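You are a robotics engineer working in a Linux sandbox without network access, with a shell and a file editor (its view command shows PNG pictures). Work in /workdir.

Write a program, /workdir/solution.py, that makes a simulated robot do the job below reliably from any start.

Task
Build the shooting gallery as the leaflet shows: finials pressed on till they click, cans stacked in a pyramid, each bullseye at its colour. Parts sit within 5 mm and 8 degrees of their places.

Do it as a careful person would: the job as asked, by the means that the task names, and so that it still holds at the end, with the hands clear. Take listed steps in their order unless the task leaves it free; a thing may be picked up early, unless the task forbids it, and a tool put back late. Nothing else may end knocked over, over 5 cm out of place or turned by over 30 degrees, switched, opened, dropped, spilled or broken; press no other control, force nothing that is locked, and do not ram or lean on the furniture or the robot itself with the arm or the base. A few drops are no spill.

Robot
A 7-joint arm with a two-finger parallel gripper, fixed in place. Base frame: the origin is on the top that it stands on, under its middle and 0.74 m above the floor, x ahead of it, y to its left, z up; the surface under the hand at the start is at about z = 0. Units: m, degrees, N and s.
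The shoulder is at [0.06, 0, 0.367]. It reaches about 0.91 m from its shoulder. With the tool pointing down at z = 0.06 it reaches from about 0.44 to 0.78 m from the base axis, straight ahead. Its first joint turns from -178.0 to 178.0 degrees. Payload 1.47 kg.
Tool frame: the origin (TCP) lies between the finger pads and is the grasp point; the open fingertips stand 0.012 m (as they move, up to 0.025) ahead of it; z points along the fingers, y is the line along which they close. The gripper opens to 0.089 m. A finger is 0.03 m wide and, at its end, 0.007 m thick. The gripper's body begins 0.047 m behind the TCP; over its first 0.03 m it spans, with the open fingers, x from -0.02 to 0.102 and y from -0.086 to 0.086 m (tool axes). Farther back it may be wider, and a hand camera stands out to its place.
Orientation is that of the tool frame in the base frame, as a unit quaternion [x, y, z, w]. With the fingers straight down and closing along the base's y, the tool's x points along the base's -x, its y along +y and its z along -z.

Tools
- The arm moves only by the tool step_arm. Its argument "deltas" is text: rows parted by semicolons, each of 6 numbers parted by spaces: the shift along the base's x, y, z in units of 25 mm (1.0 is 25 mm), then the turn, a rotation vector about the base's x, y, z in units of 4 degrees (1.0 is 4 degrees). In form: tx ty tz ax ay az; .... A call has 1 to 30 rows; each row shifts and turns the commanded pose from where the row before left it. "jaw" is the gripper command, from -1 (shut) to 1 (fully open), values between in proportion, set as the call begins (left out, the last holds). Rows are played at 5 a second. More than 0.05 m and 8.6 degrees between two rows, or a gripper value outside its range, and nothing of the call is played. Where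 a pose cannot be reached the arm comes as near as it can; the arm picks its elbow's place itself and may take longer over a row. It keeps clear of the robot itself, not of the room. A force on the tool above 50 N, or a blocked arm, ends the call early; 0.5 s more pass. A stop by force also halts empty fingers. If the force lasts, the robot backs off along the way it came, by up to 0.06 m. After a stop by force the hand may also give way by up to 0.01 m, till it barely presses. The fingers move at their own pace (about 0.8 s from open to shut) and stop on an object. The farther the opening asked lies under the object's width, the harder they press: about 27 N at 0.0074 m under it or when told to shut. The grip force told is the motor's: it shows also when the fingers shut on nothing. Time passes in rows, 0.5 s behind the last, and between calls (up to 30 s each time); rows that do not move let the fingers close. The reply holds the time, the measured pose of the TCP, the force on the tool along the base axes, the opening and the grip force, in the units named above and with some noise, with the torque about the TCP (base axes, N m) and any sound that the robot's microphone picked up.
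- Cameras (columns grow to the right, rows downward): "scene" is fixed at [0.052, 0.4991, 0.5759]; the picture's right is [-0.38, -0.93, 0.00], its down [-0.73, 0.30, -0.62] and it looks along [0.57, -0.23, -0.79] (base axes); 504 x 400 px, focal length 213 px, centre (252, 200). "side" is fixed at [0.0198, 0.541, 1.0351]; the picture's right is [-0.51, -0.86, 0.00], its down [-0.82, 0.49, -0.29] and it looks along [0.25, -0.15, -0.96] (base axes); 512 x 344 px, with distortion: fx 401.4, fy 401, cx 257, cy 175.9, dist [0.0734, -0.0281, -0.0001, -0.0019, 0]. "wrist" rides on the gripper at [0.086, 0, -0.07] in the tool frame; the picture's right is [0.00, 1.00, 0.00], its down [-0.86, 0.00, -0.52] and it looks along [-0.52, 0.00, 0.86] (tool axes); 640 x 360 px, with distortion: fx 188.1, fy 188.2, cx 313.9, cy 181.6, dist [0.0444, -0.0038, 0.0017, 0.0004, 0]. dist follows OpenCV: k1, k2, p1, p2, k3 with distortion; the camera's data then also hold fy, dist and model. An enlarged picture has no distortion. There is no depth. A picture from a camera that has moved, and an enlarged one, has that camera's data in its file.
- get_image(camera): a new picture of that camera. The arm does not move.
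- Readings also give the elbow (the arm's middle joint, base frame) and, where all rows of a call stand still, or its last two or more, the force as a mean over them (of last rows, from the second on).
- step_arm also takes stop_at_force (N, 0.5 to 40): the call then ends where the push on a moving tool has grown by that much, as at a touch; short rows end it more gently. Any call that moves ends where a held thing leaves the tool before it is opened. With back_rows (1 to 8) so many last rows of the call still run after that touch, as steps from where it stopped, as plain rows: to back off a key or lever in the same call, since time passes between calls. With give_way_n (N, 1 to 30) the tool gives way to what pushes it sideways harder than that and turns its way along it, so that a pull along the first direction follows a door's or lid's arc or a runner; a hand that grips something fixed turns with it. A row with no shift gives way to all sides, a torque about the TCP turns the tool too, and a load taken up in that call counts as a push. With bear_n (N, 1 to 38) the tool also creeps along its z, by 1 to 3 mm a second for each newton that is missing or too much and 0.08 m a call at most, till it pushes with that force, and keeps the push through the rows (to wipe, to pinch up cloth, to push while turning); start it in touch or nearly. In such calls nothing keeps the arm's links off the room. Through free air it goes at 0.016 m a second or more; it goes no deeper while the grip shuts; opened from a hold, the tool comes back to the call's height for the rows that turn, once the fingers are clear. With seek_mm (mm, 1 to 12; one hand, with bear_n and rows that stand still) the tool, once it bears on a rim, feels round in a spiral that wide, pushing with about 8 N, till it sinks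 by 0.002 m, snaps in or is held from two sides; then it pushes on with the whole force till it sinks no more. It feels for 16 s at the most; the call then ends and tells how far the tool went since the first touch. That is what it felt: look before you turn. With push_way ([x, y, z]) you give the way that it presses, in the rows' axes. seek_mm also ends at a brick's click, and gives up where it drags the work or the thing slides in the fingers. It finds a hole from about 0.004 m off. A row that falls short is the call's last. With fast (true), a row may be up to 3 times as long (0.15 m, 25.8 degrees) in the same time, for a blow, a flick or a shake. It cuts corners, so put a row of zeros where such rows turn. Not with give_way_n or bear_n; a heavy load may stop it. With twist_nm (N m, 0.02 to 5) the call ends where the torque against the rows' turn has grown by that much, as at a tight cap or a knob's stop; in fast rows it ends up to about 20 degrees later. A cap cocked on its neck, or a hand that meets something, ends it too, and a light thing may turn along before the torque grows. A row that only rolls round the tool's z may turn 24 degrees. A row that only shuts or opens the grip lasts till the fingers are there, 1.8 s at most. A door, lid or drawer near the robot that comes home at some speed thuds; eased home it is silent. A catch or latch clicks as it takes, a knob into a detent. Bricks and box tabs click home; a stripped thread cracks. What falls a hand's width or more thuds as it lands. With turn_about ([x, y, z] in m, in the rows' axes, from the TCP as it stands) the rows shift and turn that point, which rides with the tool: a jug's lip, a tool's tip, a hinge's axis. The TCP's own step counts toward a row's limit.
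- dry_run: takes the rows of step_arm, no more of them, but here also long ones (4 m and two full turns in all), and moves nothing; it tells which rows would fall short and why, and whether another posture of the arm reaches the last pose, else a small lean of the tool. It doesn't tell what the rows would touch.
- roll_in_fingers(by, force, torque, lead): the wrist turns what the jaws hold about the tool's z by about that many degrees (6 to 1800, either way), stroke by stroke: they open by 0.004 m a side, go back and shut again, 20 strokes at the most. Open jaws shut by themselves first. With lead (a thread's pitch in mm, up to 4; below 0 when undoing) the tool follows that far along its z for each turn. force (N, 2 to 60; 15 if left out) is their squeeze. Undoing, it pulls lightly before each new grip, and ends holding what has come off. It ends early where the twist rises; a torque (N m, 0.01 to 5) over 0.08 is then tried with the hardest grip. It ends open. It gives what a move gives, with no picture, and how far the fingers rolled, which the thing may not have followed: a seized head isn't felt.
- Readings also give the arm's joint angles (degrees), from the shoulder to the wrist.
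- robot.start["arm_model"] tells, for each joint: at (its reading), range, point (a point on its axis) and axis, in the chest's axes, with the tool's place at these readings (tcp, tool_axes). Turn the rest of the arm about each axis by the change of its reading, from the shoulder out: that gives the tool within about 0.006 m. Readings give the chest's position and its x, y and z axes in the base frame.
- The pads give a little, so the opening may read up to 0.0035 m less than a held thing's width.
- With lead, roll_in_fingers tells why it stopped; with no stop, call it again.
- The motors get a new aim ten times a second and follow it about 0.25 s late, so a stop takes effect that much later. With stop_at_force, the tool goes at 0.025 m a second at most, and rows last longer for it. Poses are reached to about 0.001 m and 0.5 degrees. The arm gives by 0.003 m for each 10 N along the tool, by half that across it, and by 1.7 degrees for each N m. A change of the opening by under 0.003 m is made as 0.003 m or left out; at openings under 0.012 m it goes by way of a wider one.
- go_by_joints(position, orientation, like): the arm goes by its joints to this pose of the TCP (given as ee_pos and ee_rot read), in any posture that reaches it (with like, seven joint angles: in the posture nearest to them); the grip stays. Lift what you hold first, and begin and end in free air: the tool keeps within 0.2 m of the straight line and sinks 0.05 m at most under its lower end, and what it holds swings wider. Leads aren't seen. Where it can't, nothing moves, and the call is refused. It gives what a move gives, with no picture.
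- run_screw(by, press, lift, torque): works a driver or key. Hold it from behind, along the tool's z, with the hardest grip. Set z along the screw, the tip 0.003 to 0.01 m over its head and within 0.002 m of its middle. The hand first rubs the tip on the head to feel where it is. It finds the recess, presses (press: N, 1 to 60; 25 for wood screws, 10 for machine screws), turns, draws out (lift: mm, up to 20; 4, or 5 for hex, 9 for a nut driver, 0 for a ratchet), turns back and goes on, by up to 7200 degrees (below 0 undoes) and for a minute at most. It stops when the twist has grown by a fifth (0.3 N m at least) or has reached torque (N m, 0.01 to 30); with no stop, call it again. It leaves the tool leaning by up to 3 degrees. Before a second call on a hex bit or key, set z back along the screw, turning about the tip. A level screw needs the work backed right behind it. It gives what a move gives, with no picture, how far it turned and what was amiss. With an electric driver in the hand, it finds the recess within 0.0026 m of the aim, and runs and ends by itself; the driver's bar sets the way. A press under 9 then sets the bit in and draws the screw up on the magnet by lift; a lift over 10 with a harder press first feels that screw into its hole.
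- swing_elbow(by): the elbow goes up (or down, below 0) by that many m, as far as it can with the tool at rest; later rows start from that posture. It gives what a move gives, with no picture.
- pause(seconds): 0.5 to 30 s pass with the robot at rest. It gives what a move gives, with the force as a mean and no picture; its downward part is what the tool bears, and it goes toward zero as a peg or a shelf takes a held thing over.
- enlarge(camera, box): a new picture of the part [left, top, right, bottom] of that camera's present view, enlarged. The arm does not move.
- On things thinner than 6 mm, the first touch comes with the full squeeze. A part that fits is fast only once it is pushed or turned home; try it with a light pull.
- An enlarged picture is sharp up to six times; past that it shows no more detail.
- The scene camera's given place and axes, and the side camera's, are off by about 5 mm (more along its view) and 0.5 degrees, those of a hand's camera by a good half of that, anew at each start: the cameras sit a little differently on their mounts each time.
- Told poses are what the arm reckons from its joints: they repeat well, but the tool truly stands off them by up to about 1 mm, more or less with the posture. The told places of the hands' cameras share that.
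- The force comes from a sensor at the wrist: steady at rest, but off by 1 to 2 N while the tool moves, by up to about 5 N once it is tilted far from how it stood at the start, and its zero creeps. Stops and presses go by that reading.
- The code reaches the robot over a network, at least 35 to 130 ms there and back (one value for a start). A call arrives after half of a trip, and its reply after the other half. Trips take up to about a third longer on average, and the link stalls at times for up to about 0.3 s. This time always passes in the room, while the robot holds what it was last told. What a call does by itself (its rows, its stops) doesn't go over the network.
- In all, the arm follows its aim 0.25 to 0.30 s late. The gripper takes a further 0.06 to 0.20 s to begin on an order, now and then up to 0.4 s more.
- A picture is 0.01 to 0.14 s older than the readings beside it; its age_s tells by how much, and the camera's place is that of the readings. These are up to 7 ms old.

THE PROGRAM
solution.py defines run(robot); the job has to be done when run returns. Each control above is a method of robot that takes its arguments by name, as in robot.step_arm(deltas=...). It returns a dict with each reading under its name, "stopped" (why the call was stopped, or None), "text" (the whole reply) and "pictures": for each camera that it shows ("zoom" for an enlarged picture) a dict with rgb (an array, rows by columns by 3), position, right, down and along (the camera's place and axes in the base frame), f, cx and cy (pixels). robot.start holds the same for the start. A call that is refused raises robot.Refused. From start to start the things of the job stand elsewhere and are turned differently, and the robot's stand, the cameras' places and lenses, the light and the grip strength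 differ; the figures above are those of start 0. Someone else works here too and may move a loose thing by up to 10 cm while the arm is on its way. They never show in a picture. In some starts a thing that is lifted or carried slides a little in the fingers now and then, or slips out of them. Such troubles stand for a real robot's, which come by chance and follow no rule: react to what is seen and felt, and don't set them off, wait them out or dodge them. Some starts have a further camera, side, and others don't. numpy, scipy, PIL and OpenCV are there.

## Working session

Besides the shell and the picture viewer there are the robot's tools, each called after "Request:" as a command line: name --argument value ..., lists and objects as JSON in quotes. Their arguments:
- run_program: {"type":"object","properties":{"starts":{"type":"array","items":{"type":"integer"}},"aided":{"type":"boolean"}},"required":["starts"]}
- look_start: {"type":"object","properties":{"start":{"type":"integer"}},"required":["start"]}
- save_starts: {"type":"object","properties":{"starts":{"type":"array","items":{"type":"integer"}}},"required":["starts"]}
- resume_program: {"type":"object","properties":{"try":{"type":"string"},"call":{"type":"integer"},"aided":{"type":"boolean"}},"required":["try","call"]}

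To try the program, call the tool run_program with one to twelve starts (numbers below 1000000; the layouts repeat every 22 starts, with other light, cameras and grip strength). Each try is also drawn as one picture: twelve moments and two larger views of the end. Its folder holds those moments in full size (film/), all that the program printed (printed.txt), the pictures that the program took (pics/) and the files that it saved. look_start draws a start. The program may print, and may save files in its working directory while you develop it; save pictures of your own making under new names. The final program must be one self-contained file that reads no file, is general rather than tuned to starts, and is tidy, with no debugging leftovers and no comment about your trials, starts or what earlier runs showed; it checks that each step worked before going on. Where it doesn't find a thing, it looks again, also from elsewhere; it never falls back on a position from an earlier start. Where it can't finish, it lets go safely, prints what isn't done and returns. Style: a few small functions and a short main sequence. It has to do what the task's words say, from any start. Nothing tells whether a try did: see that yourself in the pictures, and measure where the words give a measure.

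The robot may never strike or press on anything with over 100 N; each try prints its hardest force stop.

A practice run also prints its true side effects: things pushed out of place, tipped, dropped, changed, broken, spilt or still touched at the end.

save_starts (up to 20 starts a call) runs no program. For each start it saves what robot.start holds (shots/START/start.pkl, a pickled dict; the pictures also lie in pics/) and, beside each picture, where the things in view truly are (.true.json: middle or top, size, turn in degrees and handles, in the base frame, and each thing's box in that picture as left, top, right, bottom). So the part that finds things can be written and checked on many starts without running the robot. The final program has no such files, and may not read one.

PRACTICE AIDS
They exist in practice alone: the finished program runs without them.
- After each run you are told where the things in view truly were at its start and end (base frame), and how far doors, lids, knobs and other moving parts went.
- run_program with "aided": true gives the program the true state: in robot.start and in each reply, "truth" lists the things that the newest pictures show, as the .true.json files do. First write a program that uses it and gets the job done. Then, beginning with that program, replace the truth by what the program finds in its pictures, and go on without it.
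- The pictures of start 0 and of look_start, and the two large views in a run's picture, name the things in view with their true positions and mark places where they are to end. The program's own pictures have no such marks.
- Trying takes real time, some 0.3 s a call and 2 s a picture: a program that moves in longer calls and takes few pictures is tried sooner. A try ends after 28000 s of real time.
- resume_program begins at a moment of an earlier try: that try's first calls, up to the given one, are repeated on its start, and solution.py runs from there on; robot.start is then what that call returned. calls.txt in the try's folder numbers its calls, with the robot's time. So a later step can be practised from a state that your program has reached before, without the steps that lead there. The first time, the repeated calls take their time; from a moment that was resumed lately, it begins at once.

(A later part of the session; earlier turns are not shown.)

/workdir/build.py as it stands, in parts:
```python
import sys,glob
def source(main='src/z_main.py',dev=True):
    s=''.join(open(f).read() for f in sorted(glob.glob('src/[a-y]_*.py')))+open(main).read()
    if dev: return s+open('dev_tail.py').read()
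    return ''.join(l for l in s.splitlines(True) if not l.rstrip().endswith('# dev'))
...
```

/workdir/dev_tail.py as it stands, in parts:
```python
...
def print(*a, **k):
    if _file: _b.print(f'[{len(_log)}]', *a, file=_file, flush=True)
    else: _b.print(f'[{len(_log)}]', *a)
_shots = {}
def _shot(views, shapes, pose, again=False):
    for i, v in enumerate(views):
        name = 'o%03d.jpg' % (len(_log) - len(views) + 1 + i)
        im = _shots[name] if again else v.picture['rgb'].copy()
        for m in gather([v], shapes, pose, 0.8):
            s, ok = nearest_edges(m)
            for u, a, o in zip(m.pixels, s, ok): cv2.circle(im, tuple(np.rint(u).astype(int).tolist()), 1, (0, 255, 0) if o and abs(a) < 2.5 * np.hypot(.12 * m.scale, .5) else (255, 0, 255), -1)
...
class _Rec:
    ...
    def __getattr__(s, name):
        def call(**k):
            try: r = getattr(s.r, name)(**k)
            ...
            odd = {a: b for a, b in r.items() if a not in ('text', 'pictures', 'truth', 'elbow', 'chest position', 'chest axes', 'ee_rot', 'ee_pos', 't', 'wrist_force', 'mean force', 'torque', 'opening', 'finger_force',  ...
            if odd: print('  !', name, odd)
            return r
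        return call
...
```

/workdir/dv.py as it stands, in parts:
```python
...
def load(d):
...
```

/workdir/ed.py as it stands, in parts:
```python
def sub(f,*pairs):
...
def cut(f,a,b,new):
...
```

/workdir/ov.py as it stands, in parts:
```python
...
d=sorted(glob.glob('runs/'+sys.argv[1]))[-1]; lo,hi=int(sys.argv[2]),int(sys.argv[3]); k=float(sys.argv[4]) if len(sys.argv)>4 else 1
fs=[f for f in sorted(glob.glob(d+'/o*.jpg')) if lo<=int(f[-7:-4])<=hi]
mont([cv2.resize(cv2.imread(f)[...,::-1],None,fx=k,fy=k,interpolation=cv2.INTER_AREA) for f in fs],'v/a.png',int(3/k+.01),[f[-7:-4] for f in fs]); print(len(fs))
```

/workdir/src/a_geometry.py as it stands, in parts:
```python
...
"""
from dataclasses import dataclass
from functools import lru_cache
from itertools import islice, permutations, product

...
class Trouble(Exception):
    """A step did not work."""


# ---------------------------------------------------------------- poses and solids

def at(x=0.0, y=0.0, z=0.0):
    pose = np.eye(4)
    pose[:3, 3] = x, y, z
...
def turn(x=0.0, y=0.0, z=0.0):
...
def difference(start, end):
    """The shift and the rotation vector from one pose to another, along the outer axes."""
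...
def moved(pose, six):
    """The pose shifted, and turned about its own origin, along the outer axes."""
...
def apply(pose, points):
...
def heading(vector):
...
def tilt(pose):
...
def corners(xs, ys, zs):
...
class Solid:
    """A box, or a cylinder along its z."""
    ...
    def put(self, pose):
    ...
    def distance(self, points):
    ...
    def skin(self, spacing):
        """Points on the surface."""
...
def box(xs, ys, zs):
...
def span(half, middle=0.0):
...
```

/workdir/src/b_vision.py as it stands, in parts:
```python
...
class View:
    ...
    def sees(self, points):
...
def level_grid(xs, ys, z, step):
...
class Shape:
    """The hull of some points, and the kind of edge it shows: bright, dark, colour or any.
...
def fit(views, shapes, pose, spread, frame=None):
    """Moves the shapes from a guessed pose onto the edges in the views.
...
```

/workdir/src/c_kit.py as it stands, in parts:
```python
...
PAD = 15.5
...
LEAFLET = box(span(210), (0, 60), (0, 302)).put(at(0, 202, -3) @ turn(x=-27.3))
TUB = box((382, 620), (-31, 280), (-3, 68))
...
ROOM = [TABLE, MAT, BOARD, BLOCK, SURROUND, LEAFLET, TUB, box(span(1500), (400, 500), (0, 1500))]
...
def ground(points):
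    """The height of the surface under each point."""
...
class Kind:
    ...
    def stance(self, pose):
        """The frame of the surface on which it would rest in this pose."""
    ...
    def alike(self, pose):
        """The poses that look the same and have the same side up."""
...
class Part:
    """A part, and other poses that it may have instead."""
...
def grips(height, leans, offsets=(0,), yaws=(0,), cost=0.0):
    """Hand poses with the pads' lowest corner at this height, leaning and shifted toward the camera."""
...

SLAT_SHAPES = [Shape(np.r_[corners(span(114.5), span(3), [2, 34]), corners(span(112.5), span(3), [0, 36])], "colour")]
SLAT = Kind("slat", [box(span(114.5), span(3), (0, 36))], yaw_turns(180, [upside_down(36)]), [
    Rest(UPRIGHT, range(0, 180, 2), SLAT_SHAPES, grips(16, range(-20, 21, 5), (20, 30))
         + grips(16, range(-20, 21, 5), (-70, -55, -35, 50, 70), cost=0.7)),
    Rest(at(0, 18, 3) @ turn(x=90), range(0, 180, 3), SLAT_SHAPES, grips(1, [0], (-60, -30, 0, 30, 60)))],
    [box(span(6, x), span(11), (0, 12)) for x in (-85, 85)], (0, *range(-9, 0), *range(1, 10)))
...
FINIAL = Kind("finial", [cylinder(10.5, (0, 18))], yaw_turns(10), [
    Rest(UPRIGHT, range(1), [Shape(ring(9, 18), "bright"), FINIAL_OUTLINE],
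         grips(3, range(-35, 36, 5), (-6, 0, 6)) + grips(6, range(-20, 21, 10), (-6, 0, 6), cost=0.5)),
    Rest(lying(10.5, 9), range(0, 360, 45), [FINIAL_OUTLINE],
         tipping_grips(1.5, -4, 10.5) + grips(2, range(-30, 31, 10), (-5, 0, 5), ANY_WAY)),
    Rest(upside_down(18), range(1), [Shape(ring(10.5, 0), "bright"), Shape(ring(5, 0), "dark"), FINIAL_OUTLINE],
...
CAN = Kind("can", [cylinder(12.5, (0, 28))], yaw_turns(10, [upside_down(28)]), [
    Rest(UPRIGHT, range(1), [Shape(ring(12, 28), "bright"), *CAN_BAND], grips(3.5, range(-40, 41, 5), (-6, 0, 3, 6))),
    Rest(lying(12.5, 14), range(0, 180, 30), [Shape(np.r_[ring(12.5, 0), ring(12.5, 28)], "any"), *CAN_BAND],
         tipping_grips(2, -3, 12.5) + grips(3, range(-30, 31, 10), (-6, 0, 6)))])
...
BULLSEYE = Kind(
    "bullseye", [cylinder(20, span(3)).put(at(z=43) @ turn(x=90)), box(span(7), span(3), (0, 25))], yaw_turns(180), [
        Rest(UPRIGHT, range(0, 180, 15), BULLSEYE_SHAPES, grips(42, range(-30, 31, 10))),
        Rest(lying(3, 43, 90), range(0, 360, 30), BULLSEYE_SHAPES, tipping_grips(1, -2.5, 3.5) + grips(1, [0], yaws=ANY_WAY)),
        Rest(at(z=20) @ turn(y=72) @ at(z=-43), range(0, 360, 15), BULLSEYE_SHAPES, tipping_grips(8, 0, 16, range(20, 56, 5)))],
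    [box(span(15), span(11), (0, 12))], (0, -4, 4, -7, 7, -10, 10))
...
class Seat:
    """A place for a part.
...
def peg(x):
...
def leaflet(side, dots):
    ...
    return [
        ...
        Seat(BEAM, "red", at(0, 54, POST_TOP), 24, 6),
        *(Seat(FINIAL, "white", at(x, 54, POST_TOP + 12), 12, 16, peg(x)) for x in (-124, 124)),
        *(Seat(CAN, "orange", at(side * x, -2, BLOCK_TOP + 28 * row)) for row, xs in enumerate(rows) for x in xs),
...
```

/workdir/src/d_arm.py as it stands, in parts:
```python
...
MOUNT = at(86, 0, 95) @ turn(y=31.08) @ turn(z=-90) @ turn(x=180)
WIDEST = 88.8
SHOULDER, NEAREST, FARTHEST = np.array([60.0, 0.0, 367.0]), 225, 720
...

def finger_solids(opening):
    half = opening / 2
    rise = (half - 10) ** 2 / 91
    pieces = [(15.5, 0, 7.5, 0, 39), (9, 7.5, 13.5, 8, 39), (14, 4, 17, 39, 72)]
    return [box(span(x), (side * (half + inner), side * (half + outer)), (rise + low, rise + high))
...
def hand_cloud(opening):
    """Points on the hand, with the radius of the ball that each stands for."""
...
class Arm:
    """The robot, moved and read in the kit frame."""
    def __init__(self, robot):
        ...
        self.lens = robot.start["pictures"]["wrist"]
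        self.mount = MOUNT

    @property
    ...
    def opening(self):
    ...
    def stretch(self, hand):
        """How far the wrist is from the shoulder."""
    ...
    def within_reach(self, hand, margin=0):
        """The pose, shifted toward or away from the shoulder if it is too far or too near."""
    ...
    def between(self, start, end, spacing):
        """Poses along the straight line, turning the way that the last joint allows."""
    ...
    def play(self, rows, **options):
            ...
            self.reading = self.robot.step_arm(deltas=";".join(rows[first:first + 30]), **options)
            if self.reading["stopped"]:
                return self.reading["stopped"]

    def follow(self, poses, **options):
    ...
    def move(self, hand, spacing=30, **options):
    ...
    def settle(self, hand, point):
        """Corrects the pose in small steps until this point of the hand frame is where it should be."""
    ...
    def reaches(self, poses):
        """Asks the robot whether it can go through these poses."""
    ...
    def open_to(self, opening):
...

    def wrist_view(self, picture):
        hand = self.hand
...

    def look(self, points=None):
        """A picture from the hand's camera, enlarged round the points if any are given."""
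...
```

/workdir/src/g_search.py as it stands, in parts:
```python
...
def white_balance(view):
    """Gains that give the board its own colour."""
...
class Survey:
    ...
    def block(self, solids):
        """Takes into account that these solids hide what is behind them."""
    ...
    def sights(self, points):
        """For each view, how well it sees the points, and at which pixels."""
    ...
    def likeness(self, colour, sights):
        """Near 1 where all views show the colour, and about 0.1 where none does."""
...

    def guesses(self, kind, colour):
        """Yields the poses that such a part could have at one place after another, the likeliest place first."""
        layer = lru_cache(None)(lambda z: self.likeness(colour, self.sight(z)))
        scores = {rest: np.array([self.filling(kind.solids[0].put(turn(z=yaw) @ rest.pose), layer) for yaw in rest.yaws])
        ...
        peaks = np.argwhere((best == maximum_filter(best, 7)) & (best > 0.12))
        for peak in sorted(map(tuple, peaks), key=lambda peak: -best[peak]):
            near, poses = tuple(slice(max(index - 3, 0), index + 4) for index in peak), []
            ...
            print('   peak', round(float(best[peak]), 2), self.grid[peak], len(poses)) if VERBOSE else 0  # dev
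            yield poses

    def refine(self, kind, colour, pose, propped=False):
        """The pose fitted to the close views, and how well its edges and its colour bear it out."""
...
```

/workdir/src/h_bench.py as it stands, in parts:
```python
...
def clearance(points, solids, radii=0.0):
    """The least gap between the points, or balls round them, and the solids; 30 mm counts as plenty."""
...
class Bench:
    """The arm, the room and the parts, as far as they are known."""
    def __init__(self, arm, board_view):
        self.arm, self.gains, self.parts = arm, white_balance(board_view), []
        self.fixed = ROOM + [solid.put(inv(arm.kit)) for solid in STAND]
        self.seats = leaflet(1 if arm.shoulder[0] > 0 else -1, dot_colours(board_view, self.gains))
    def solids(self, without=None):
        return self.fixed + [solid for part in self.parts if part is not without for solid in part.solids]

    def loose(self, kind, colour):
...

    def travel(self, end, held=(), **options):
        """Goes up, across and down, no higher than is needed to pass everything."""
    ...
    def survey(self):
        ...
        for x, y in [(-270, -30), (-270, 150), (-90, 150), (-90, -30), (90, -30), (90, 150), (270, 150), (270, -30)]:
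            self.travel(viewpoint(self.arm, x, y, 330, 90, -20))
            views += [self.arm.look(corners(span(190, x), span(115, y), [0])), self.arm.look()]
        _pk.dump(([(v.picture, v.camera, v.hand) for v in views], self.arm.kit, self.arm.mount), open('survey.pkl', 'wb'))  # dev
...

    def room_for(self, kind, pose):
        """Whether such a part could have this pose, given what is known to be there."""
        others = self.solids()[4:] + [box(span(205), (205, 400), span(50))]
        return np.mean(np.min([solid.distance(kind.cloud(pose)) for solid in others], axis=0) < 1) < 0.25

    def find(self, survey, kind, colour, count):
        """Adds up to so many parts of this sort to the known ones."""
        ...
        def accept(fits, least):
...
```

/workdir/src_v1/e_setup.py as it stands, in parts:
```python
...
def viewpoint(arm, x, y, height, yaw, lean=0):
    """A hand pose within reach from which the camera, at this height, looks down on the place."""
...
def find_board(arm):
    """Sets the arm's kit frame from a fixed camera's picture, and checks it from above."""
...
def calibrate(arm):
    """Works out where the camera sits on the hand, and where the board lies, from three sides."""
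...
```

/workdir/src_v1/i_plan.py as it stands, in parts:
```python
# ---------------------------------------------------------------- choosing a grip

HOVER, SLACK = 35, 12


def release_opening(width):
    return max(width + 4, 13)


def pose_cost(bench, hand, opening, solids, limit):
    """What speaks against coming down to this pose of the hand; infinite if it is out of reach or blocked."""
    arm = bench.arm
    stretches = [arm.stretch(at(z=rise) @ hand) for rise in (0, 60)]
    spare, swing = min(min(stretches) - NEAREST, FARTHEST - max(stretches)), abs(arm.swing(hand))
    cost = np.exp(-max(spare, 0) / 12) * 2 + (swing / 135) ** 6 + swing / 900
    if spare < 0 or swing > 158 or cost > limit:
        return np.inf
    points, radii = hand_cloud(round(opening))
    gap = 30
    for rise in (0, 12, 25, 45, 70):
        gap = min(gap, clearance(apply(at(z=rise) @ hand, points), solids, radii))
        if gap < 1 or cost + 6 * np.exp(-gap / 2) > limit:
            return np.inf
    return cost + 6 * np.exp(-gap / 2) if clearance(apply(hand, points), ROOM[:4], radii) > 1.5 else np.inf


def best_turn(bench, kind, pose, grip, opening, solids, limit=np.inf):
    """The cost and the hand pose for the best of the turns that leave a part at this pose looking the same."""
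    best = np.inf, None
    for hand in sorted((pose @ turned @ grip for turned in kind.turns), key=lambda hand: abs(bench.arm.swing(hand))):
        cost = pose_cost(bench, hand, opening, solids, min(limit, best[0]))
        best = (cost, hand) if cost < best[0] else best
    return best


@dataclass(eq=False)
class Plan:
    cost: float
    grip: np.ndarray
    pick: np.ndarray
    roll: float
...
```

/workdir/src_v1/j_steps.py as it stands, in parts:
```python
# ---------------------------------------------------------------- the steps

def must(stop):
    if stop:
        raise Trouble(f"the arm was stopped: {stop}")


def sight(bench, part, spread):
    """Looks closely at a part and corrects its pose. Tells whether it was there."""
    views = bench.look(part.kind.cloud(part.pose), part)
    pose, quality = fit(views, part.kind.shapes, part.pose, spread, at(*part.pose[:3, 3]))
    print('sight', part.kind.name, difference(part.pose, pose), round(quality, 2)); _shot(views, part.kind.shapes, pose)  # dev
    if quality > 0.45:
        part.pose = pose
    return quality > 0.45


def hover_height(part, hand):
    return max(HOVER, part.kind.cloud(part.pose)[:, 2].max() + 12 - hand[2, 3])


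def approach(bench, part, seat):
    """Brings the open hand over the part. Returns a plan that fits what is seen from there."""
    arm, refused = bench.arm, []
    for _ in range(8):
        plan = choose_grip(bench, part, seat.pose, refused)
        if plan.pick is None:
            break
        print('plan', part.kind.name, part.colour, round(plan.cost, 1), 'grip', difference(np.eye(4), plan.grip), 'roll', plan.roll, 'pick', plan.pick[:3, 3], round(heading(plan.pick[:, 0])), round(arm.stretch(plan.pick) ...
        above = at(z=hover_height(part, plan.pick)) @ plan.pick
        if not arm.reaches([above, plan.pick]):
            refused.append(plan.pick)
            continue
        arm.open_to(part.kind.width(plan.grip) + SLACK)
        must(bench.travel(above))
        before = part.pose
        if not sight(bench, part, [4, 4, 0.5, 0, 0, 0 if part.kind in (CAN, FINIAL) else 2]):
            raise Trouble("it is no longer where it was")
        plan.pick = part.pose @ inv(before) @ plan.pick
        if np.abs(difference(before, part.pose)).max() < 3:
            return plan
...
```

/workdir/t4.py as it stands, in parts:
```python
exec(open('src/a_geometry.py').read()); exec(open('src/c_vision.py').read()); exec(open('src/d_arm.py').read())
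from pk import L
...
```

```bash
cd /workdir; python3 - <<'E'
from ed import *
sub('c_kit.py','''SLAT_SHAPES = [Shape(np.r_[corners(span(114.5), span(3), [2, 34]), corners(span(112.5), span(3), [0, 36])], "colour")]
''','''SLAT_OUTLINE = Shape(np.r_[corners(span(114.5), span(3), [2, 34]), corners(span(112.5), span(3), [0, 36])], "colour")
SLAT_TOP = Shape(corners(span(113.5), span(3), [36]), "any")
''','''range(0, 180, 2), SLAT_SHAPES, grips(16, range(-20, 21, 5), (20, 30))
         + grips''','''range(0, 180, 2), [SLAT_OUTLINE, SLAT_TOP],
         grips(16, range(-20, 21, 5), (20, 30)) + grips''','range(0, 180, 3), SLAT_SHAPES,','range(0, 180, 3), [SLAT_OUTLINE],',
'12, 16, peg(x))','12, 5, peg(x))')
cut('g_search.py','    def refine(self',None,'''    def refine(self, kind, colour, pose, views, propped):
        """How well the edges and the colour bear a pose out, and the pose fitted to the views."""
        rest, cloud = kind.rest(pose), kind.cloud(pose)[::7]
        views = [view for view in views if view.picture["f"] > 220 and view.sees(cloud).mean() > 0.15]
        twist = rest.yaws.step / 2 if len(rest.yaws) > 1 else 0
        spread = [7, 7, 8, 14, 8, twist + 2] if propped else [7, 7, 0.7, 0, 0, twist]
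        for share in (1, 0.5):
            pose, quality = fit(views, rest.shapes, pose, share * np.array(spread), pose @ inv(rest.pose))
            if quality < 0.25:
                break
        cloud = kind.cloud(pose)
        if (cloud[:, 2] - ground(cloud)).min() < -4:
            quality /= 2
        core = Solid(pose @ kind.solids[0].pose, kind.solids[0].half - 1.5, kind.solids[0].round)
        agreement = self.likeness(colour, self.sights(core.skin(4))).mean()
        print('          q %.2f a %.2f' % (quality, agreement), difference(np.eye(4), pose).round()) if VERBOSE > 1 else 0  # dev
        return quality * min(1.0, 1.6 * agreement) - 0.08 * propped, pose

    def rank(self, kind, colour, poses, views, propped=False):
        return sorted((self.refine(kind, colour, pose, views, propped) for pose in poses), key=lambda result: -result[0])


VERBOSE = False  # dev
''')
sub('d_arm.py','''def finger_solids(opening):
    half = opening / 2
    rise = (half - 10) ** 2 / 91
    pieces = [(15.5,''','''def finger_rise(opening):
    """The fingertips move on an arc: how far they stand back at this opening."""
    return (opening / 2 - 10) ** 2 / 91


def finger_solids(opening):
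    half, rise = opening / 2, finger_rise(opening)
    pieces = [(PAD,''','''    half = opening / 2
    rise = (half - 10) ** 2 / 91
    elbow''','''    half, rise = opening / 2, finger_rise(opening)
    elbow''','''        self.mount = MOUNT
''','''        self.mount, self.heard = MOUNT, ""
''','''            if self.reading["stopped"]:
''','''            self.heard += self.reading.get("heard") or ""
            if self.reading["stopped"]:
''','''    def wrist_view(self''','''    def holds(self, width):
        return self.reading["finger_force"] > 8 and -4 < self.opening - width < 3

    def wrist_view(self''')
cut('h_bench.py','    def travel(self','    def look(self','''    def route(self, end, load):
        """Poses that lead up, across and down, no higher than is needed to pass everything."""
        arm, routes = self.arm, []
        start, solids = arm.hand, self.solids(load[0] if load else None)
        points, radii = hand_cloud(round(arm.opening))
        if load:
            cloud = load[0].kind.cloud(load[1])
            points, radii = np.r_[points, cloud], np.r_[radii, np.zeros(len(cloud))]

        def gap(poses):
            return min(clearance(apply(pose, points), solids, radii) for pose in poses)

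        for aside, rise in product((0, 55), range(0, 260, 15)):
            height, out = max(start[2, 3], end[2, 3]) + rise, at(y=aside) @ start
            stops = [start, out, *(arm.within_reach(at(z=height - pose[2, 3]) @ pose) for pose in (out, end)), end]
            legs = [arm.between(a, b, 15) for a, b in zip(stops, stops[1:])]
            legs[2] = [arm.within_reach(pose) for pose in legs[2]]
            worst = gap(legs[2]) - 10
            routes.append((min(worst, gap(legs[0] + legs[1] + legs[3]) - 1) if worst > -8 else worst, legs))
            if routes[-1][0] >= 0:
                break
        worst, legs = max(routes, key=lambda route: route[0])
        print('travel', aside, rise, round(worst, 1), end[:3, 3])  # dev
        if worst < -6:
            raise Trouble("there is no free way for the hand")
        return [pose for leg in legs for pose in [*leg[::-2][::-1], leg[-1]]]

    def travel(self, end, opening=None, load=None):
        """Brings the hand to a pose, either with this opening or with a load: a part and its pose in the hand."""
        arm = self.arm
        if opening and opening < arm.opening - 2:
            arm.open_to(opening)
        must(arm.follow(self.route(end, load)))
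        if opening and opening > arm.opening + 2:
            arm.open_to(opening)

''')
sub('h_bench.py','''            self.travel(viewpoint(self.arm, x, y, 330, 90, -20))
''','''            self.travel(viewpoint(self.arm, x, y, 330, 90, -20), WIDEST)
''','''    def room_for(self''','''    def inspect(self, survey, kind, colour, poses):
        """Looks at a doubtful place from three sides, and also tries the part propped up on something."""
        cloud, views = np.concatenate([kind.cloud(pose) for pose in poses]), []
        x, y, _ = cloud.mean(0)
        for right, back in ((-75, -45), (75, -45), (0, 80)):
            self.travel(viewpoint(self.arm, x + right, min(y + back, 190), 330, 90, -20), WIDEST)
            views.append(self.arm.look(corners(*zip(cloud.min(0) - 12, cloud.max(0) + 12))))
            views[-1].blockers += self.solids()[5:]
        fits = survey.rank(kind, colour, poses, views)
        if fits[0][0] < 0.75:
            fits += survey.rank(kind, colour, [at(z=6) @ pose for _, pose in fits[:8]], views, True)
        fits.sort(key=lambda result: -result[0])
        print('inspect', kind.name, colour, round(x), round(y), ' '.join('%d:%.2f' % (kind.rests.index(kind.rest(p)), q) for q, p in fits[:5])); _shot(views, kind.rest(fits[0][1]).shapes, fits[0][1])  # dev
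        return fits

    def room_for(self''')
cut('h_bench.py','    def find(self',None,'''    def accept(self, kind, colour, fits, least):
        """Adds the part to the known ones if its best fit is good enough."""
        merit, pose = fits[0]
        if merit < least or not self.room_for(kind, pose):
            return False
        rivals = [pose]
        for worth, other in fits:
            if worth > 0.65 * merit and all(norm(difference(other, same)) > 25 for r in rivals for same in kind.alike(r)):
                rivals.append(other)
        self.parts.append(Part(kind, colour, pose, rivals[1:5]))
        print('find', kind.name, colour, '%.2f' % merit, 'rest', kind.rests.index(kind.rest(pose)), difference(np.eye(4), kind.stance(pose)).round(), ' '.join('%d:%.2f' % (kind.rests.index(kind.rest(p)), q) for q, p in fits[1:4]), 'rivals', len(rivals) - 1)  # dev
        return True

    def find(self, survey, kind, colour):
        """Looks for as many parts of this sort as are still needed."""
        seats, doubtful = [seat for seat in self.seats if (seat.kind, seat.colour, seat.part) == (kind, colour, None)], []
        survey.block([LEAFLET, TUB] + [solid for solid in self.solids()[len(ROOM):] if solid.skin(99)[:, 2].max() > 70])
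        guesses = chain(survey.guesses(kind, colour, lambda pose: self.room_for(kind, pose), len(seats) + 7),
                        [(0.3, [seat.pose]) for seat in seats if seat is self.next_seat()])
        for score, poses in guesses:
            fits = survey.rank(kind, colour, poses, survey.views)
            print('      ', ' '.join('%d:%.2f' % (kind.rests.index(kind.rest(p)), q) for q, p in fits[:8])) if VERBOSE else 0  # dev
            if not self.accept(kind, colour, fits, 0.58 if tilt(fits[0][1]) < 1 else 0.8):
                doubtful.append((score + fits[0][0], [pose for _, pose in fits[:3]] + poses))
            if len(self.loose(kind, colour)) == len(seats):
                return
        for _, poses in sorted(doubtful, key=lambda place: -place[0])[:5]:
            if len(self.loose(kind, colour)) < len(seats) and self.room_for(kind, poses[0]):
                self.accept(kind, colour, self.inspect(survey, kind, colour, poses), 0.42)

    def take_stock(self):
        """Forgets where the loose parts were and finds them anew, the large ones first."""
        survey = self.survey()
        self.parts = [seat.part for seat in self.seats if seat.part]
        sorts = {(seat.kind, seat.colour) for seat in self.seats if not seat.part}
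        for kind, colour in sorted(sorts, key=lambda sort: (-norm(sort[0].solids[0].half), sort[1])):
            self.find(survey, kind, colour)
        self.holders = self.holders or [solid.put(part.pose) for part in self.parts for solid in part.kind.holder]


''')
sub('h_bench.py','''        self.arm, self.gains, self.parts = arm, white_balance(board_view), []
''','''        self.arm, self.gains, self.parts, self.holders = arm, white_balance(board_view), [], []
''','''        return self.fixed + [solid for part in self.parts if part is not without for solid in part.solids]
''','''        return self.fixed + self.holders + [solid for part in self.parts if part is not without for solid in part.solids]

    def next_seat(self):
        return next((seat for seat in self.seats if not seat.part), None)
''','''        others = self.solids()[4:] + [box(span(205), (205, 400), span(50))]
''','''        others = [solid for solid in self.solids()[4:] if solid not in self.holders] + [box(span(205), (205, 400), span(50))]
''')
sub('g_search.py','''    def guesses(self, kind, colour):
        """Yields the poses that such a part could have at one place after another, the likeliest place first."""
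''','''    def guesses(self, kind, colour, allowed, count):
        """For the likeliest places, yields a score and the poses that such a part could have there."""
''','''            yield poses
''','''            poses = list(filter(allowed, poses))
            if poses and count:
                count -= 1
                yield best[peak], poses
''','''        for peak in sorted(map(tuple, peaks), key=lambda peak: -best[peak]):''','''        for peak in sorted(map(tuple, peaks), key=lambda peak: -best[peak])[:80]:''')
sub('a_geometry.py','import islice, permutations, product','import chain, permutations, product','''    """A step did not work."""
''','''    """A step did not work."""


def must(stop):
    if stop:
        raise Trouble(f"the arm was {stop.split(';')[0]}")
''','from dataclasses import dataclass','from dataclasses import dataclass')
open('src/i_plan.py','w').write('''# ---------------------------------------------------------------- choosing a grip

HOVER, SLACK, LONGEST_DROP = 35, 12, 10


@dataclass(eq=False)
class Plan:
    """The hand's pose at the pick, its pose on the part from then on, and where the part is to go."""
    cost: float
    part: Part
    pick: np.ndarray
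    grip: np.ndarray
    seat: Seat

    @property
    def width(self):
        return self.part.kind.width(self.grip)


def release_opening(width):
    return max(width + 4, 13)


def reach_cost(arm, hand):
    """How awkward a pose of the hand is for the arm."""
    stretches = [arm.stretch(at(z=rise) @ hand) for rise in (0, 60)]
    spare, swing = min(min(stretches) - NEAREST, FARTHEST - max(stretches)), abs(arm.swing(hand))
    if spare < 0 or swing > 158:
        return np.inf
    return 2 * np.exp(-spare / 12) + (swing / 135) ** 6 + swing / 900 + (tilt(hand) / 65) ** 4


def room_cost(hand, width, opening, solids, limit):
    """How tight it is for the hand to come down to a pose."""
    points, radii = hand_cloud(round(width))
    gap = 30 if clearance(apply(hand, points), ROOM[:4], radii) > 0.8 else 0
    points, radii = hand_cloud(round(opening))
    for rise in (0, 12, 25, 45, 70):
        if gap >= 1 and 6 * np.exp(-gap / 2) < limit:
            gap = min(gap, clearance(apply(at(z=rise) @ hand, points), solids, radii))
    return 6 * np.exp(-gap / 2) if gap >= 1 else np.inf


def best_hand(bench, part, hands, width, opening, limit):
    """The cost and the number of the best of these hand poses, if it costs less than the limit."""
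    solids, best = bench.solids(part)[4:], (limit, None)
    for cost, number in sorted((reach_cost(bench.arm, hand), n) for n, hand in enumerate(hands)):
        if cost < best[0]:
            cost += room_cost(hands[number], width, opening, solids, best[0] - cost)
            best = (cost, number) if cost < best[0] else best
    return best


def grip_options(kind, pose):
    """Yields the costs of the grips on a part, each as it is made and as it is once the part lies square in the jaws."""
    rest = kind.rest(pose)
    options = [(cost + abs(roll) / 2.5, tips, roll) for (tips, cost), roll in product(rest.grips, kind.rolls)]
    for cost, tips, roll in sorted(options, key=lambda option: option[0]):
        width = kind.width(inv(rest.pose) @ tips)
        hand = tips @ at(z=-finger_rise(width))
        askew = moved(hand, [0, 0, abs(np.radians(roll)) * (width + SLACK) / 2, roll, 0, 0])
        yield cost, inv(rest.pose) @ askew, inv(rest.pose) @ hand


def releases(kind, grip, seats, longest_drop):
    """The seats with the hand poses at which the part can be let go there, raised if the fingers need it."""
    found, level = [], np.eye(4)
    level[:3, :3] = seats[0].pose[:3, :3]
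    for turned in kind.turns:
        hand = level @ turned @ grip
        if abs(hand[2, 1]) < 0.02 and tilt(hand) < 65:
            fingers = apply(seats[0].pose @ turned @ grip, hand_cloud(round(kind.width(grip)))[0])
            drop = max(0, 1.5 - fingers[:, 2].min()) if longest_drop else 0
            found += [(seat, drop, seat.pose @ turned @ grip) for seat in seats if drop <= longest_drop]
    return found


def choose_grip(bench, part, pose, seats, refused, longest_drop=0):
    """The best plan that takes the part from this pose to one of the seats, or None."""
    kind, plan, limit, starts = part.kind, None, 14, part.kind.alike(pose)
    for cost, askew, grip in grip_options(kind, pose):
        ends = releases(kind, grip, seats, longest_drop) if seats and cost < limit else []
        if not ends:
            continue
        width, cost = kind.width(grip), cost + min(drop for _, drop, _ in ends) / 5
        picks = [start @ askew for start in starts]
        picks = [pick for pick in picks if all(np.abs(difference(pick, other)).max() > 2 for other in refused)]
        first, pick = best_hand(bench, part, picks, width, width + SLACK, limit - cost)
        if pick is None:
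            continue
        hands = [at(z=drop) @ hand for _, drop, hand in ends]
        second, end = best_hand(bench, part, hands, width, release_opening(width), limit - cost - first)
        if end is not None:
            (seat, drop, hand), limit = ends[end], cost + first + second
            target = Seat(kind, part.colour, at(z=drop) @ seat.pose) if longest_drop else seat
            plan = Plan(limit, part, picks[pick], inv(seat.pose) @ hand, target)
    return plan


def stopovers(bench, part, rest):
    """Free places on the mat at which the part could rest this way for a moment, the handiest first."""
    spots, solids = level_grid((-300, 301), (-90, 141), 0, 20).reshape(-1, 3), bench.solids(part)[2:]
    room = np.min([solid.distance(spots + [0, 0, 8]) for solid in solids], axis=0)
    costs = [norm(spot - part.pose[:3, 3]) / 400 - min(gap, 45) / 20 + abs(bench.arm.stretch(at(*spot)) - 480) / 300
             for spot, gap in zip(spots, room)]
    chosen = []
    for spot in spots[np.argsort(costs)]:
        if all(norm(spot - other) > 55 for other in chosen):
            chosen.append(spot)
    poses = [at(*spot) @ turn(z=yaw) @ rest.pose for spot in chosen[:6] for yaw in range(0, 360, 45)[:len(rest.yaws)]]
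    return [Seat(part.kind, part.colour, pose) for pose in poses if clearance(part.kind.cloud(pose), solids) > 8]


def next_move(bench, part, pose, seat, refused=()):
    """A plan that takes the part to its seat, or else tips it nearer to upright on the mat."""
    plan, rests = choose_grip(bench, part, pose, [seat], refused), part.kind.rests
    for rest in rests[:rests.index(part.kind.rest(pose))]:
        plan = plan or choose_grip(bench, part, pose, stopovers(bench, part, rest), refused, LONGEST_DROP)
    return plan


def make_plan(bench, seat, refused):
    """A plan for the handiest part that suits the seat. If need be, it is first moved to where it is handier."""
    parts = sorted(bench.loose(seat.kind, seat.colour), key=lambda part: norm(part.pose[:3, 3] - seat.pose[:3, 3]))
    if not parts:
        raise Trouble("none was found")
    for part in parts:
        plan = next_move(bench, part, part.pose, seat, refused)
        if plan:
            return plan
    for part in parts:
        for spot in stopovers(bench, part, part.kind.rest(part.pose)):
            onward = next_move(bench, part, spot.pose, seat)
            plan = onward and onward.cost < 7 and choose_grip(bench, part, part.pose, [spot], refused)
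            if plan:
                return plan
    raise Trouble("there is no way to grip it")


''')
open('src/j_steps.py','w').write('''# ---------------------------------------------------------------- the steps

def sight(bench, part, spread):
    """Looks closely at a part and corrects its pose."""
    kind, views, fits = part.kind, bench.look(part.kind.cloud(part.pose), part), []
    for pose in (part.pose, *part.rivals):
        rest = kind.rest(pose)
        twist = min(rest.yaws.step / 3, 8) if len(rest.yaws) > 1 else 0
        fits.append(fit(views, rest.shapes, pose, [*spread, twist], kind.stance(pose)))
    best = np.argmax([quality + 0.03 * (number == 0) for number, (_, quality) in enumerate(fits)])
    pose, quality = fits.pop(best)
    print('sight', kind.name, difference(part.pose, pose), round(quality, 2), [round(q, 2) for _, q in fits]); _shot(views, kind.rest(pose).shapes, pose)  # dev
    if quality < 0.45:
        raise Trouble("it is not where it should be")
    part.pose, part.rivals = pose, [other for other, worth in fits if worth > 0.8 * quality]


def above(hand, part):
    """The hand pose raised until the fingers are clear of the part."""
    return at(z=max(HOVER, part.kind.cloud(part.pose)[:, 2].max() + 12 - hand[2, 3])) @ hand


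def approach(bench, seat):
    """Brings the open hand over a part for this seat. Returns a plan that fits what is seen from there."""
    refused = []
    for _ in range(12):
        plan = make_plan(bench, seat, refused)
        part, before, end = plan.part, plan.part.pose, plan.seat.pose @ plan.grip
        print('plan', part.kind.name, part.colour, 'rest', part.kind.rests.index(part.kind.rest(before)), 'cost', round(plan.cost, 1), 'grip', difference(np.eye(4), plan.grip).round(1), 'pick', plan.pick[:3, 3].round(), 'yaw', round(heading(plan.pick[:, 0])), 'tilt', round(tilt(plan.pick)), 'roll', round(np.degrees(plan.pick[2, 1])), round(bench.arm.stretch(plan.pick)), 'seat' if plan.seat is seat else plan.seat.pose[:3, 3])  # dev
        if not bench.arm.reaches([above(plan.pick, part), plan.pick, at(z=plan.seat.depth + 30) @ end, end]):
            refused.append(plan.pick)
            continue
        bench.travel(above(plan.pick, part), plan.width + SLACK)
        sight(bench, part, [4, 4, 0.5, 0, 0])
        plan.pick = part.pose @ inv(before) @ plan.pick
        if norm(part.kind.cloud(part.pose) - part.kind.cloud(before), axis=1).max() < 4:
            return plan
    raise Trouble("the arm cannot reach it")


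def pick(bench, plan):
    """Grips the part and lifts it off, or out of its guides. Returns its pose in the hand."""
    arm, offset = bench.arm, plan.part.pose[:3, 3] - plan.seat.pose[:3, 3]
    must(arm.move(at(z=arm.hand[2, 3] - plan.pick[2, 3] - 5) @ plan.pick))
    if not arm.move(plan.pick, 5, stop_at_force=6):
        arm.settle(plan.pick, [0, 0, 0])
    x, y, z = (inv(arm.hand) @ plan.pick)[:3, 3]
    if norm([x, y, z]) > 3:
        raise Trouble("the fingers did not get round it")
    arm.open_to(0)
    print('closed', round(arm.opening, 1), np.array([x, y, z]), arm.reading['wrist_force'], arm.reading['torque'], arm.reading['finger_force'])  # dev
    if not arm.holds(plan.width):
        raise Trouble("the jaws did not close on it")
    guided = plan.seat.depth - offset[2] if norm(offset[:2]) < 10 else 0
    must(arm.move(at(z=18 + max(guided, 0)) @ plan.pick, 5))
    print('lifted', round(arm.opening, 1), arm.reading['wrist_force'], arm.reading['torque'])  # dev
    if not arm.holds(plan.width):
        raise Trouble("it slipped out of the fingers")
    return at(x, 0, z) @ inv(plan.grip)


def aim(bench, part, held, seat):
    """Measures the part in the hand, where it may have slid, and its seat. Returns both poses."""
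    kind, shapes = part.kind, part.kind.rest(seat.pose).shapes
    views = bench.look(np.concatenate([kind.cloud(bench.arm.hand @ held), *(shape.points for shape in seat.shapes)]), part)
    hand = views[0].hand if views else bench.arm.hand
    near, far = (fit(views, shapes, hand @ held, spread, hand @ at(z=8))
                 for spread in ([2.5, 0.3, 2.5, 0.3, 3, 0.3], [7, 0.5, 7, 1, 10, 1]))
    pose, quality = far if far[1] > near[1] + 0.05 else near
    print('in hand', difference(held, inv(hand) @ pose), round(near[1], 2), round(far[1], 2)); _shot(views, shapes, pose)  # dev
    if quality < 0.4:
        raise Trouble("it cannot be made out in the hand")
    for view in views:
        view.blockers += [solid.put(pose) for solid in kind.solids]
    shift, quality = fit(views, seat.shapes, np.eye(4), [1.2, 1.2, 0.3, 0, 0, 0])
    seat.shapes and (print('site', shift[:3, 3], round(quality, 2)), _shot(views, seat.shapes, shift, True))  # dev
    return inv(hand) @ pose, (shift if quality > 0.5 else np.eye(4)) @ seat.pose


def lower(arm, held, goal, seat):
    """Lines the part up over its goal and lets it down till it bears. Returns how far short of the goal it is."""
    hand = goal @ inv(held)
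    must(arm.move(at(z=seat.depth + 5) @ hand, 10, stop_at_force=10))
    arm.settle(at(z=seat.depth + 5) @ hand, held[:3, 3])
    print('lined up', difference(at(z=seat.depth + 5) @ goal, arm.hand @ held))  # dev
    stop = arm.move(at(z=-2 - seat.push * 0.35) @ hand, 3 if seat.depth < 30 else 5, stop_at_force=seat.push)
    print('lowered', difference(goal, arm.hand @ held), arm.reading['wrist_force'], arm.reading['torque'], round(arm.opening, 1), bool(stop))  # dev
    return (arm.hand @ held)[2, 3] - goal[2, 3]


def press(arm, hand):
    """Presses down at this pose, harder and harder, until a click is heard."""
    for force in (10, 16, 24, 32):
        if "snap" not in arm.heard:
            arm.move(at(z=-2 - 0.45 * force) @ hand, 3, stop_at_force=force)
            print('pressed', force, difference(hand, arm.hand), arm.reading['wrist_force'], round(arm.opening, 1), arm.heard)  # dev


def press_on_top(bench, part):
    """Presses a finial home with the shut fingertips."""
    hands = [at(*part.pose[:3, 3]) @ at(z=17) @ turned for turned in part.kind.turns]
    _, best = best_hand(bench, part, hands, 0, 0, np.inf)
    if best is not None:
        bench.travel(at(z=HOVER) @ hands[best], 1)
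        press(bench.arm, hands[best])
        must(bench.arm.move(at(z=HOVER) @ hands[best], 10))
    if "snap" not in bench.arm.heard:
        raise Trouble("it does not click")


def place(bench, plan, held):
    """Carries the part over its seat, lowers it until it is home, and lets go."""
    arm, part, seat = bench.arm, plan.part, plan.seat
    bench.travel(at(z=seat.depth + 30) @ seat.pose @ inv(held), load=(part, held))
    for x, y in ((0, 0), (0, 0), (1.2, 0), (-1.2, 0), (0, 1.2), (0, -1.2)):
        held, goal = aim(bench, part, held, seat)
        arm.heard = ""
        short = lower(arm, held, at(x, y) @ goal, seat)
        if not arm.holds(plan.width):
            raise Trouble("it slipped out of the fingers")
        if short < max(3.5, seat.depth / (2 if part.kind is FINIAL else 8)):
            break
        must(arm.move(at(z=seat.depth + 30) @ goal @ inv(held), 10))
    else:
        raise Trouble("it does not go in")
    hand = goal @ inv(held)
    if part.kind is FINIAL and seat.depth:
        press(arm, hand)
    arm.open_to(release_opening(plan.width))
    part.pose, part.rivals = goal, []
    must(arm.move(above(hand, part), 10))


def put_back(bench, plan, held):
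    """Sets a part that is still in the jaws down where it came from."""
    if bench.arm.holds(plan.width):
        bench.travel(at(z=HOVER) @ plan.pick, load=(plan.part, held))
        bench.arm.move(plan.pick, 5, stop_at_force=5)


def let_go(arm):
    """Lowers whatever is in the jaws until it bears, opens them and lifts the hand."""
    if arm.reading["finger_force"] > 8:
        if arm.opening > 3 and arm.reading["wrist_force"][2] < 2:
            arm.move(at(z=-max(arm.hand[2, 3] - 6, 0)) @ arm.hand, 5, stop_at_force=3)
        arm.open_to(release_opening(arm.opening) + 4)
    arm.move(at(z=np.clip(200 - arm.hand[2, 3], 0, 50)) @ arm.hand, 10, stop_at_force=15)


def in_place(part, seat):
    error = difference(seat.pose, part.pose)
    print('RESULT', part.kind.name, part.colour, error)  # dev
    return norm(error[:3]) < 3.5 and norm(error[3:]) < 5


def build(bench, seat):
    """Fills a seat and checks the result. A part that sits amiss is taken up again."""
    for _ in range(6):
        plan = approach(bench, seat)
        part, held = plan.part, pick(bench, plan)
        try:
            place(bench, plan, held)
        except Trouble:
            put_back(bench, plan, held)
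            raise
        if plan.seat is not seat:
            part.pose = at(z=-part.kind.stance(part.pose)[2, 3]) @ part.pose
        elif part.kind is FINIAL and "snap" not in bench.arm.heard:
            press_on_top(bench, part)
        sight(bench, part, [0.6, 0.6, 3, 1, 1] if plan.seat.depth else [4, 4, 0.4, 0, 0])
        if plan.seat is seat and (part.kind is FINIAL or in_place(part, seat)):
            seat.part = part
            return
    raise Trouble("it does not come to sit right")


def audit(bench):
    """Looks at the cans and bullseyes from the front. Frees the seats of those that are not in place."""
    seats = [seat for seat in bench.seats if seat.part and seat.kind in (CAN, BULLSEYE)]
    if seats:
        bench.travel(bench.arm.within_reach(at(0, -150, 260) @ turn(z=-90) @ at(*-MOUNT[:3, 3])), WIDEST)
    for seat in seats:
        try:
            sight(bench, seat.part, [0.6, 0.6, 3, 1, 1] if seat.depth else [4, 4, 0.4, 0, 0])
            seat.part = seat.part if in_place(seat.part, seat) else None
        except Trouble:
            seat.part = None


''')
open('src/z_main.py','w').write('''def work(bench):
    """One round: finds the loose parts and fills the free seats in order, until something goes wrong."""
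    try:
        bench.take_stock()
        while bench.next_seat():
            build(bench, bench.next_seat())
    except Trouble as trouble:
        seat = bench.next_seat()
        print(f"Trouble with the {seat.colour} {seat.kind.name}: {trouble}")
        let_go(bench.arm)
    audit(bench)


def run(robot):
    arm = Arm(robot)
    board_view = find_board(arm)
    calibrate(arm)
    bench = Bench(arm, board_view)
    for _ in range(6):
        if bench.next_seat():
            work(bench)
    missing = [f"{seat.colour} {seat.kind.name}" for seat in bench.seats if not seat.part]
    print("Not done: " + ", ".join(missing) if missing else "The shooting gallery is built.")
''')
E
python3 - <<'E'
s=open('/workdir/dev_tail.py').read()
s=s.replace("    if _file: _b.print(f'[{len(_log)}]', *a, file=_file, flush=True)\n","    if _file:\n        _b.print(f'[{len(_log)}]', *a, file=_file, flush=True)\n        if str(a[0]).startswith(('Trouble', 'Not done', 'The shoot')): _b.print(f'[{len(_log)}]', *a)\n")
s=s.replace("            if odd: print('  !', name, odd)\n","            odd = {a: str(b)[:70] for a, b in odd.items() if not (a.startswith('stopped in') or 'it has an f' in a or a == 'taken' or 'as much as was asked' in str(b))}\n            if odd: print('  !', name, odd)\n")
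s=s.replace("name = 'o%03d.jpg'","name = 'o%04d.jpg'")
open('/workdir/dev_tail.py','w').write(s)
s=open('/workdir/ov.py').read().replace('f[-7:-4]','f[-8:-4]'); open('/workdir/ov.py','w').write(s)
E
python3 build.py; cat t7.py
```

```text
1482 lines
from dv import *
import dv
from geo import startinfo
def fake(s):
    d,R,o=startinfo(s); arm=Arm(type('R',(),{'start':d})); arm.kit=at(o[0]*1000,o[1]*1000,11); arm.kit[:3,:3]=R
    b=Bench(arm,1); T=[t for f in glob.glob(f'shots/{s}/pics/*scene*.true.json') for t in json.load(open(f))['things']]
    for t in T:
        n=t['name'].split(); kind={'post':POST,'slat':SLAT,'beam':BEAM,'bullseye':BULLSEYE,'can':CAN}[n[-1]]
        P=inv(arm.kit)@at(t['centre'][0]*1000,t['centre'][1]*1000,11)@turn(z=t['yaw']); b.parts.append(Part(kind,'wood' if kind is POST else n[0],P)); b.fixed+=[o.put(P) for o in kind.holder]
    b.parts+=[Part(FINIAL,'white',at(-345,240,-3)),Part(FINIAL,'white',at(227,189,-3))]
    return b
if __name__=='__main__':
  for s in map(int,sys.argv[1:]):
    b=fake(s); print('start',s,b.arm.shoulder)
    for seat in b.seats:
        t=time.time(); L=b.loose(seat.kind,seat.colour)
        if not L: print('none'); continue
        part=min(L,key=lambda p:norm(p.pose[:3,3]-seat.pose[:3,3])); pl=choose_grip(b,part,seat.pose)
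        if pl.pick is None: print(seat.kind.name,'NO GRIP',part.pose[:3,3])
        else:
            so=b.solids(part)[4:]; w=seat.kind.width(pl.grip); c,h=best_turn(b,seat.kind,seat.pose,pl.grip,release_opening(w),so)
            g=lambda h,o:round(clearance(apply(h,hand_cloud(round(o))[0]),so,hand_cloud(round(o))[1]),1)
            print(seat.kind.name,seat.colour,'c%.1f'%pl.cost,'grip',pl.grip[:3,3].round(),'lean',round(np.degrees(np.arcsin(-pl.grip[2,0]))),'roll',pl.roll,'| pick yaw',round(heading(pl.pick[:,0])),'st',round(b.arm.stretch(pl.pick)),'sw',round(b.arm.swing(pl.pick)),'gap',g(pl.pick,w+SLACK),'| place yaw',round(heading(h[:,0])),'sw',round(b.arm.swing(h)),'gap',g(h,release_opening(w)),'%.1fs'%(time.time()-t))
        part.pose=seat.pose; seat.part=part
```

```bash
cd /workdir; ls; ls src x runs | head -100; wc -l src/*.py
```

```text
ba.py
build.py
cal0.npy
dev_tail.py
dv.py
ed.py
geo.py
lib0.py
mont.py
ov.py
pics
pk.py
runs
shots
solution.py
src
src_v1
start0
t.py
t2.py
t3.py
t4.py
t5.py
t6.py
t7.py
t8.py
top.py
tr.py
v
x
runs:
002_start1
003_start0
004_start0
005_start0
006_start0
007_start0
007_start4
007_start5
008_start11
008_start12
008_start13
008_start18
008_start7
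008_start8
009_start17
009_start4
009_start7
009_start9
010_start2
011_start0
011_start4
011_start5
011_start7
011_start8
011_start9
012_start13
012_start2
012_start5
012_start7
012_start9

src:
a_geometry.py
b_vision.py
c_kit.py
d_arm.py
e_setup.py
g_search.py
h_bench.py
i_plan.py
j_steps.py
z_main.py

x:
drop.py
empty.py
survey.py
  131 src/a_geometry.py
  205 src/b_vision.py
  229 src/c_kit.py
  145 src/d_arm.py
  100 src/e_setup.py
  128 src/g_search.py
  146 src/h_bench.py
  139 src/i_plan.py
  189 src/j_steps.py
   23 src/z_main.py
 1435 total
```

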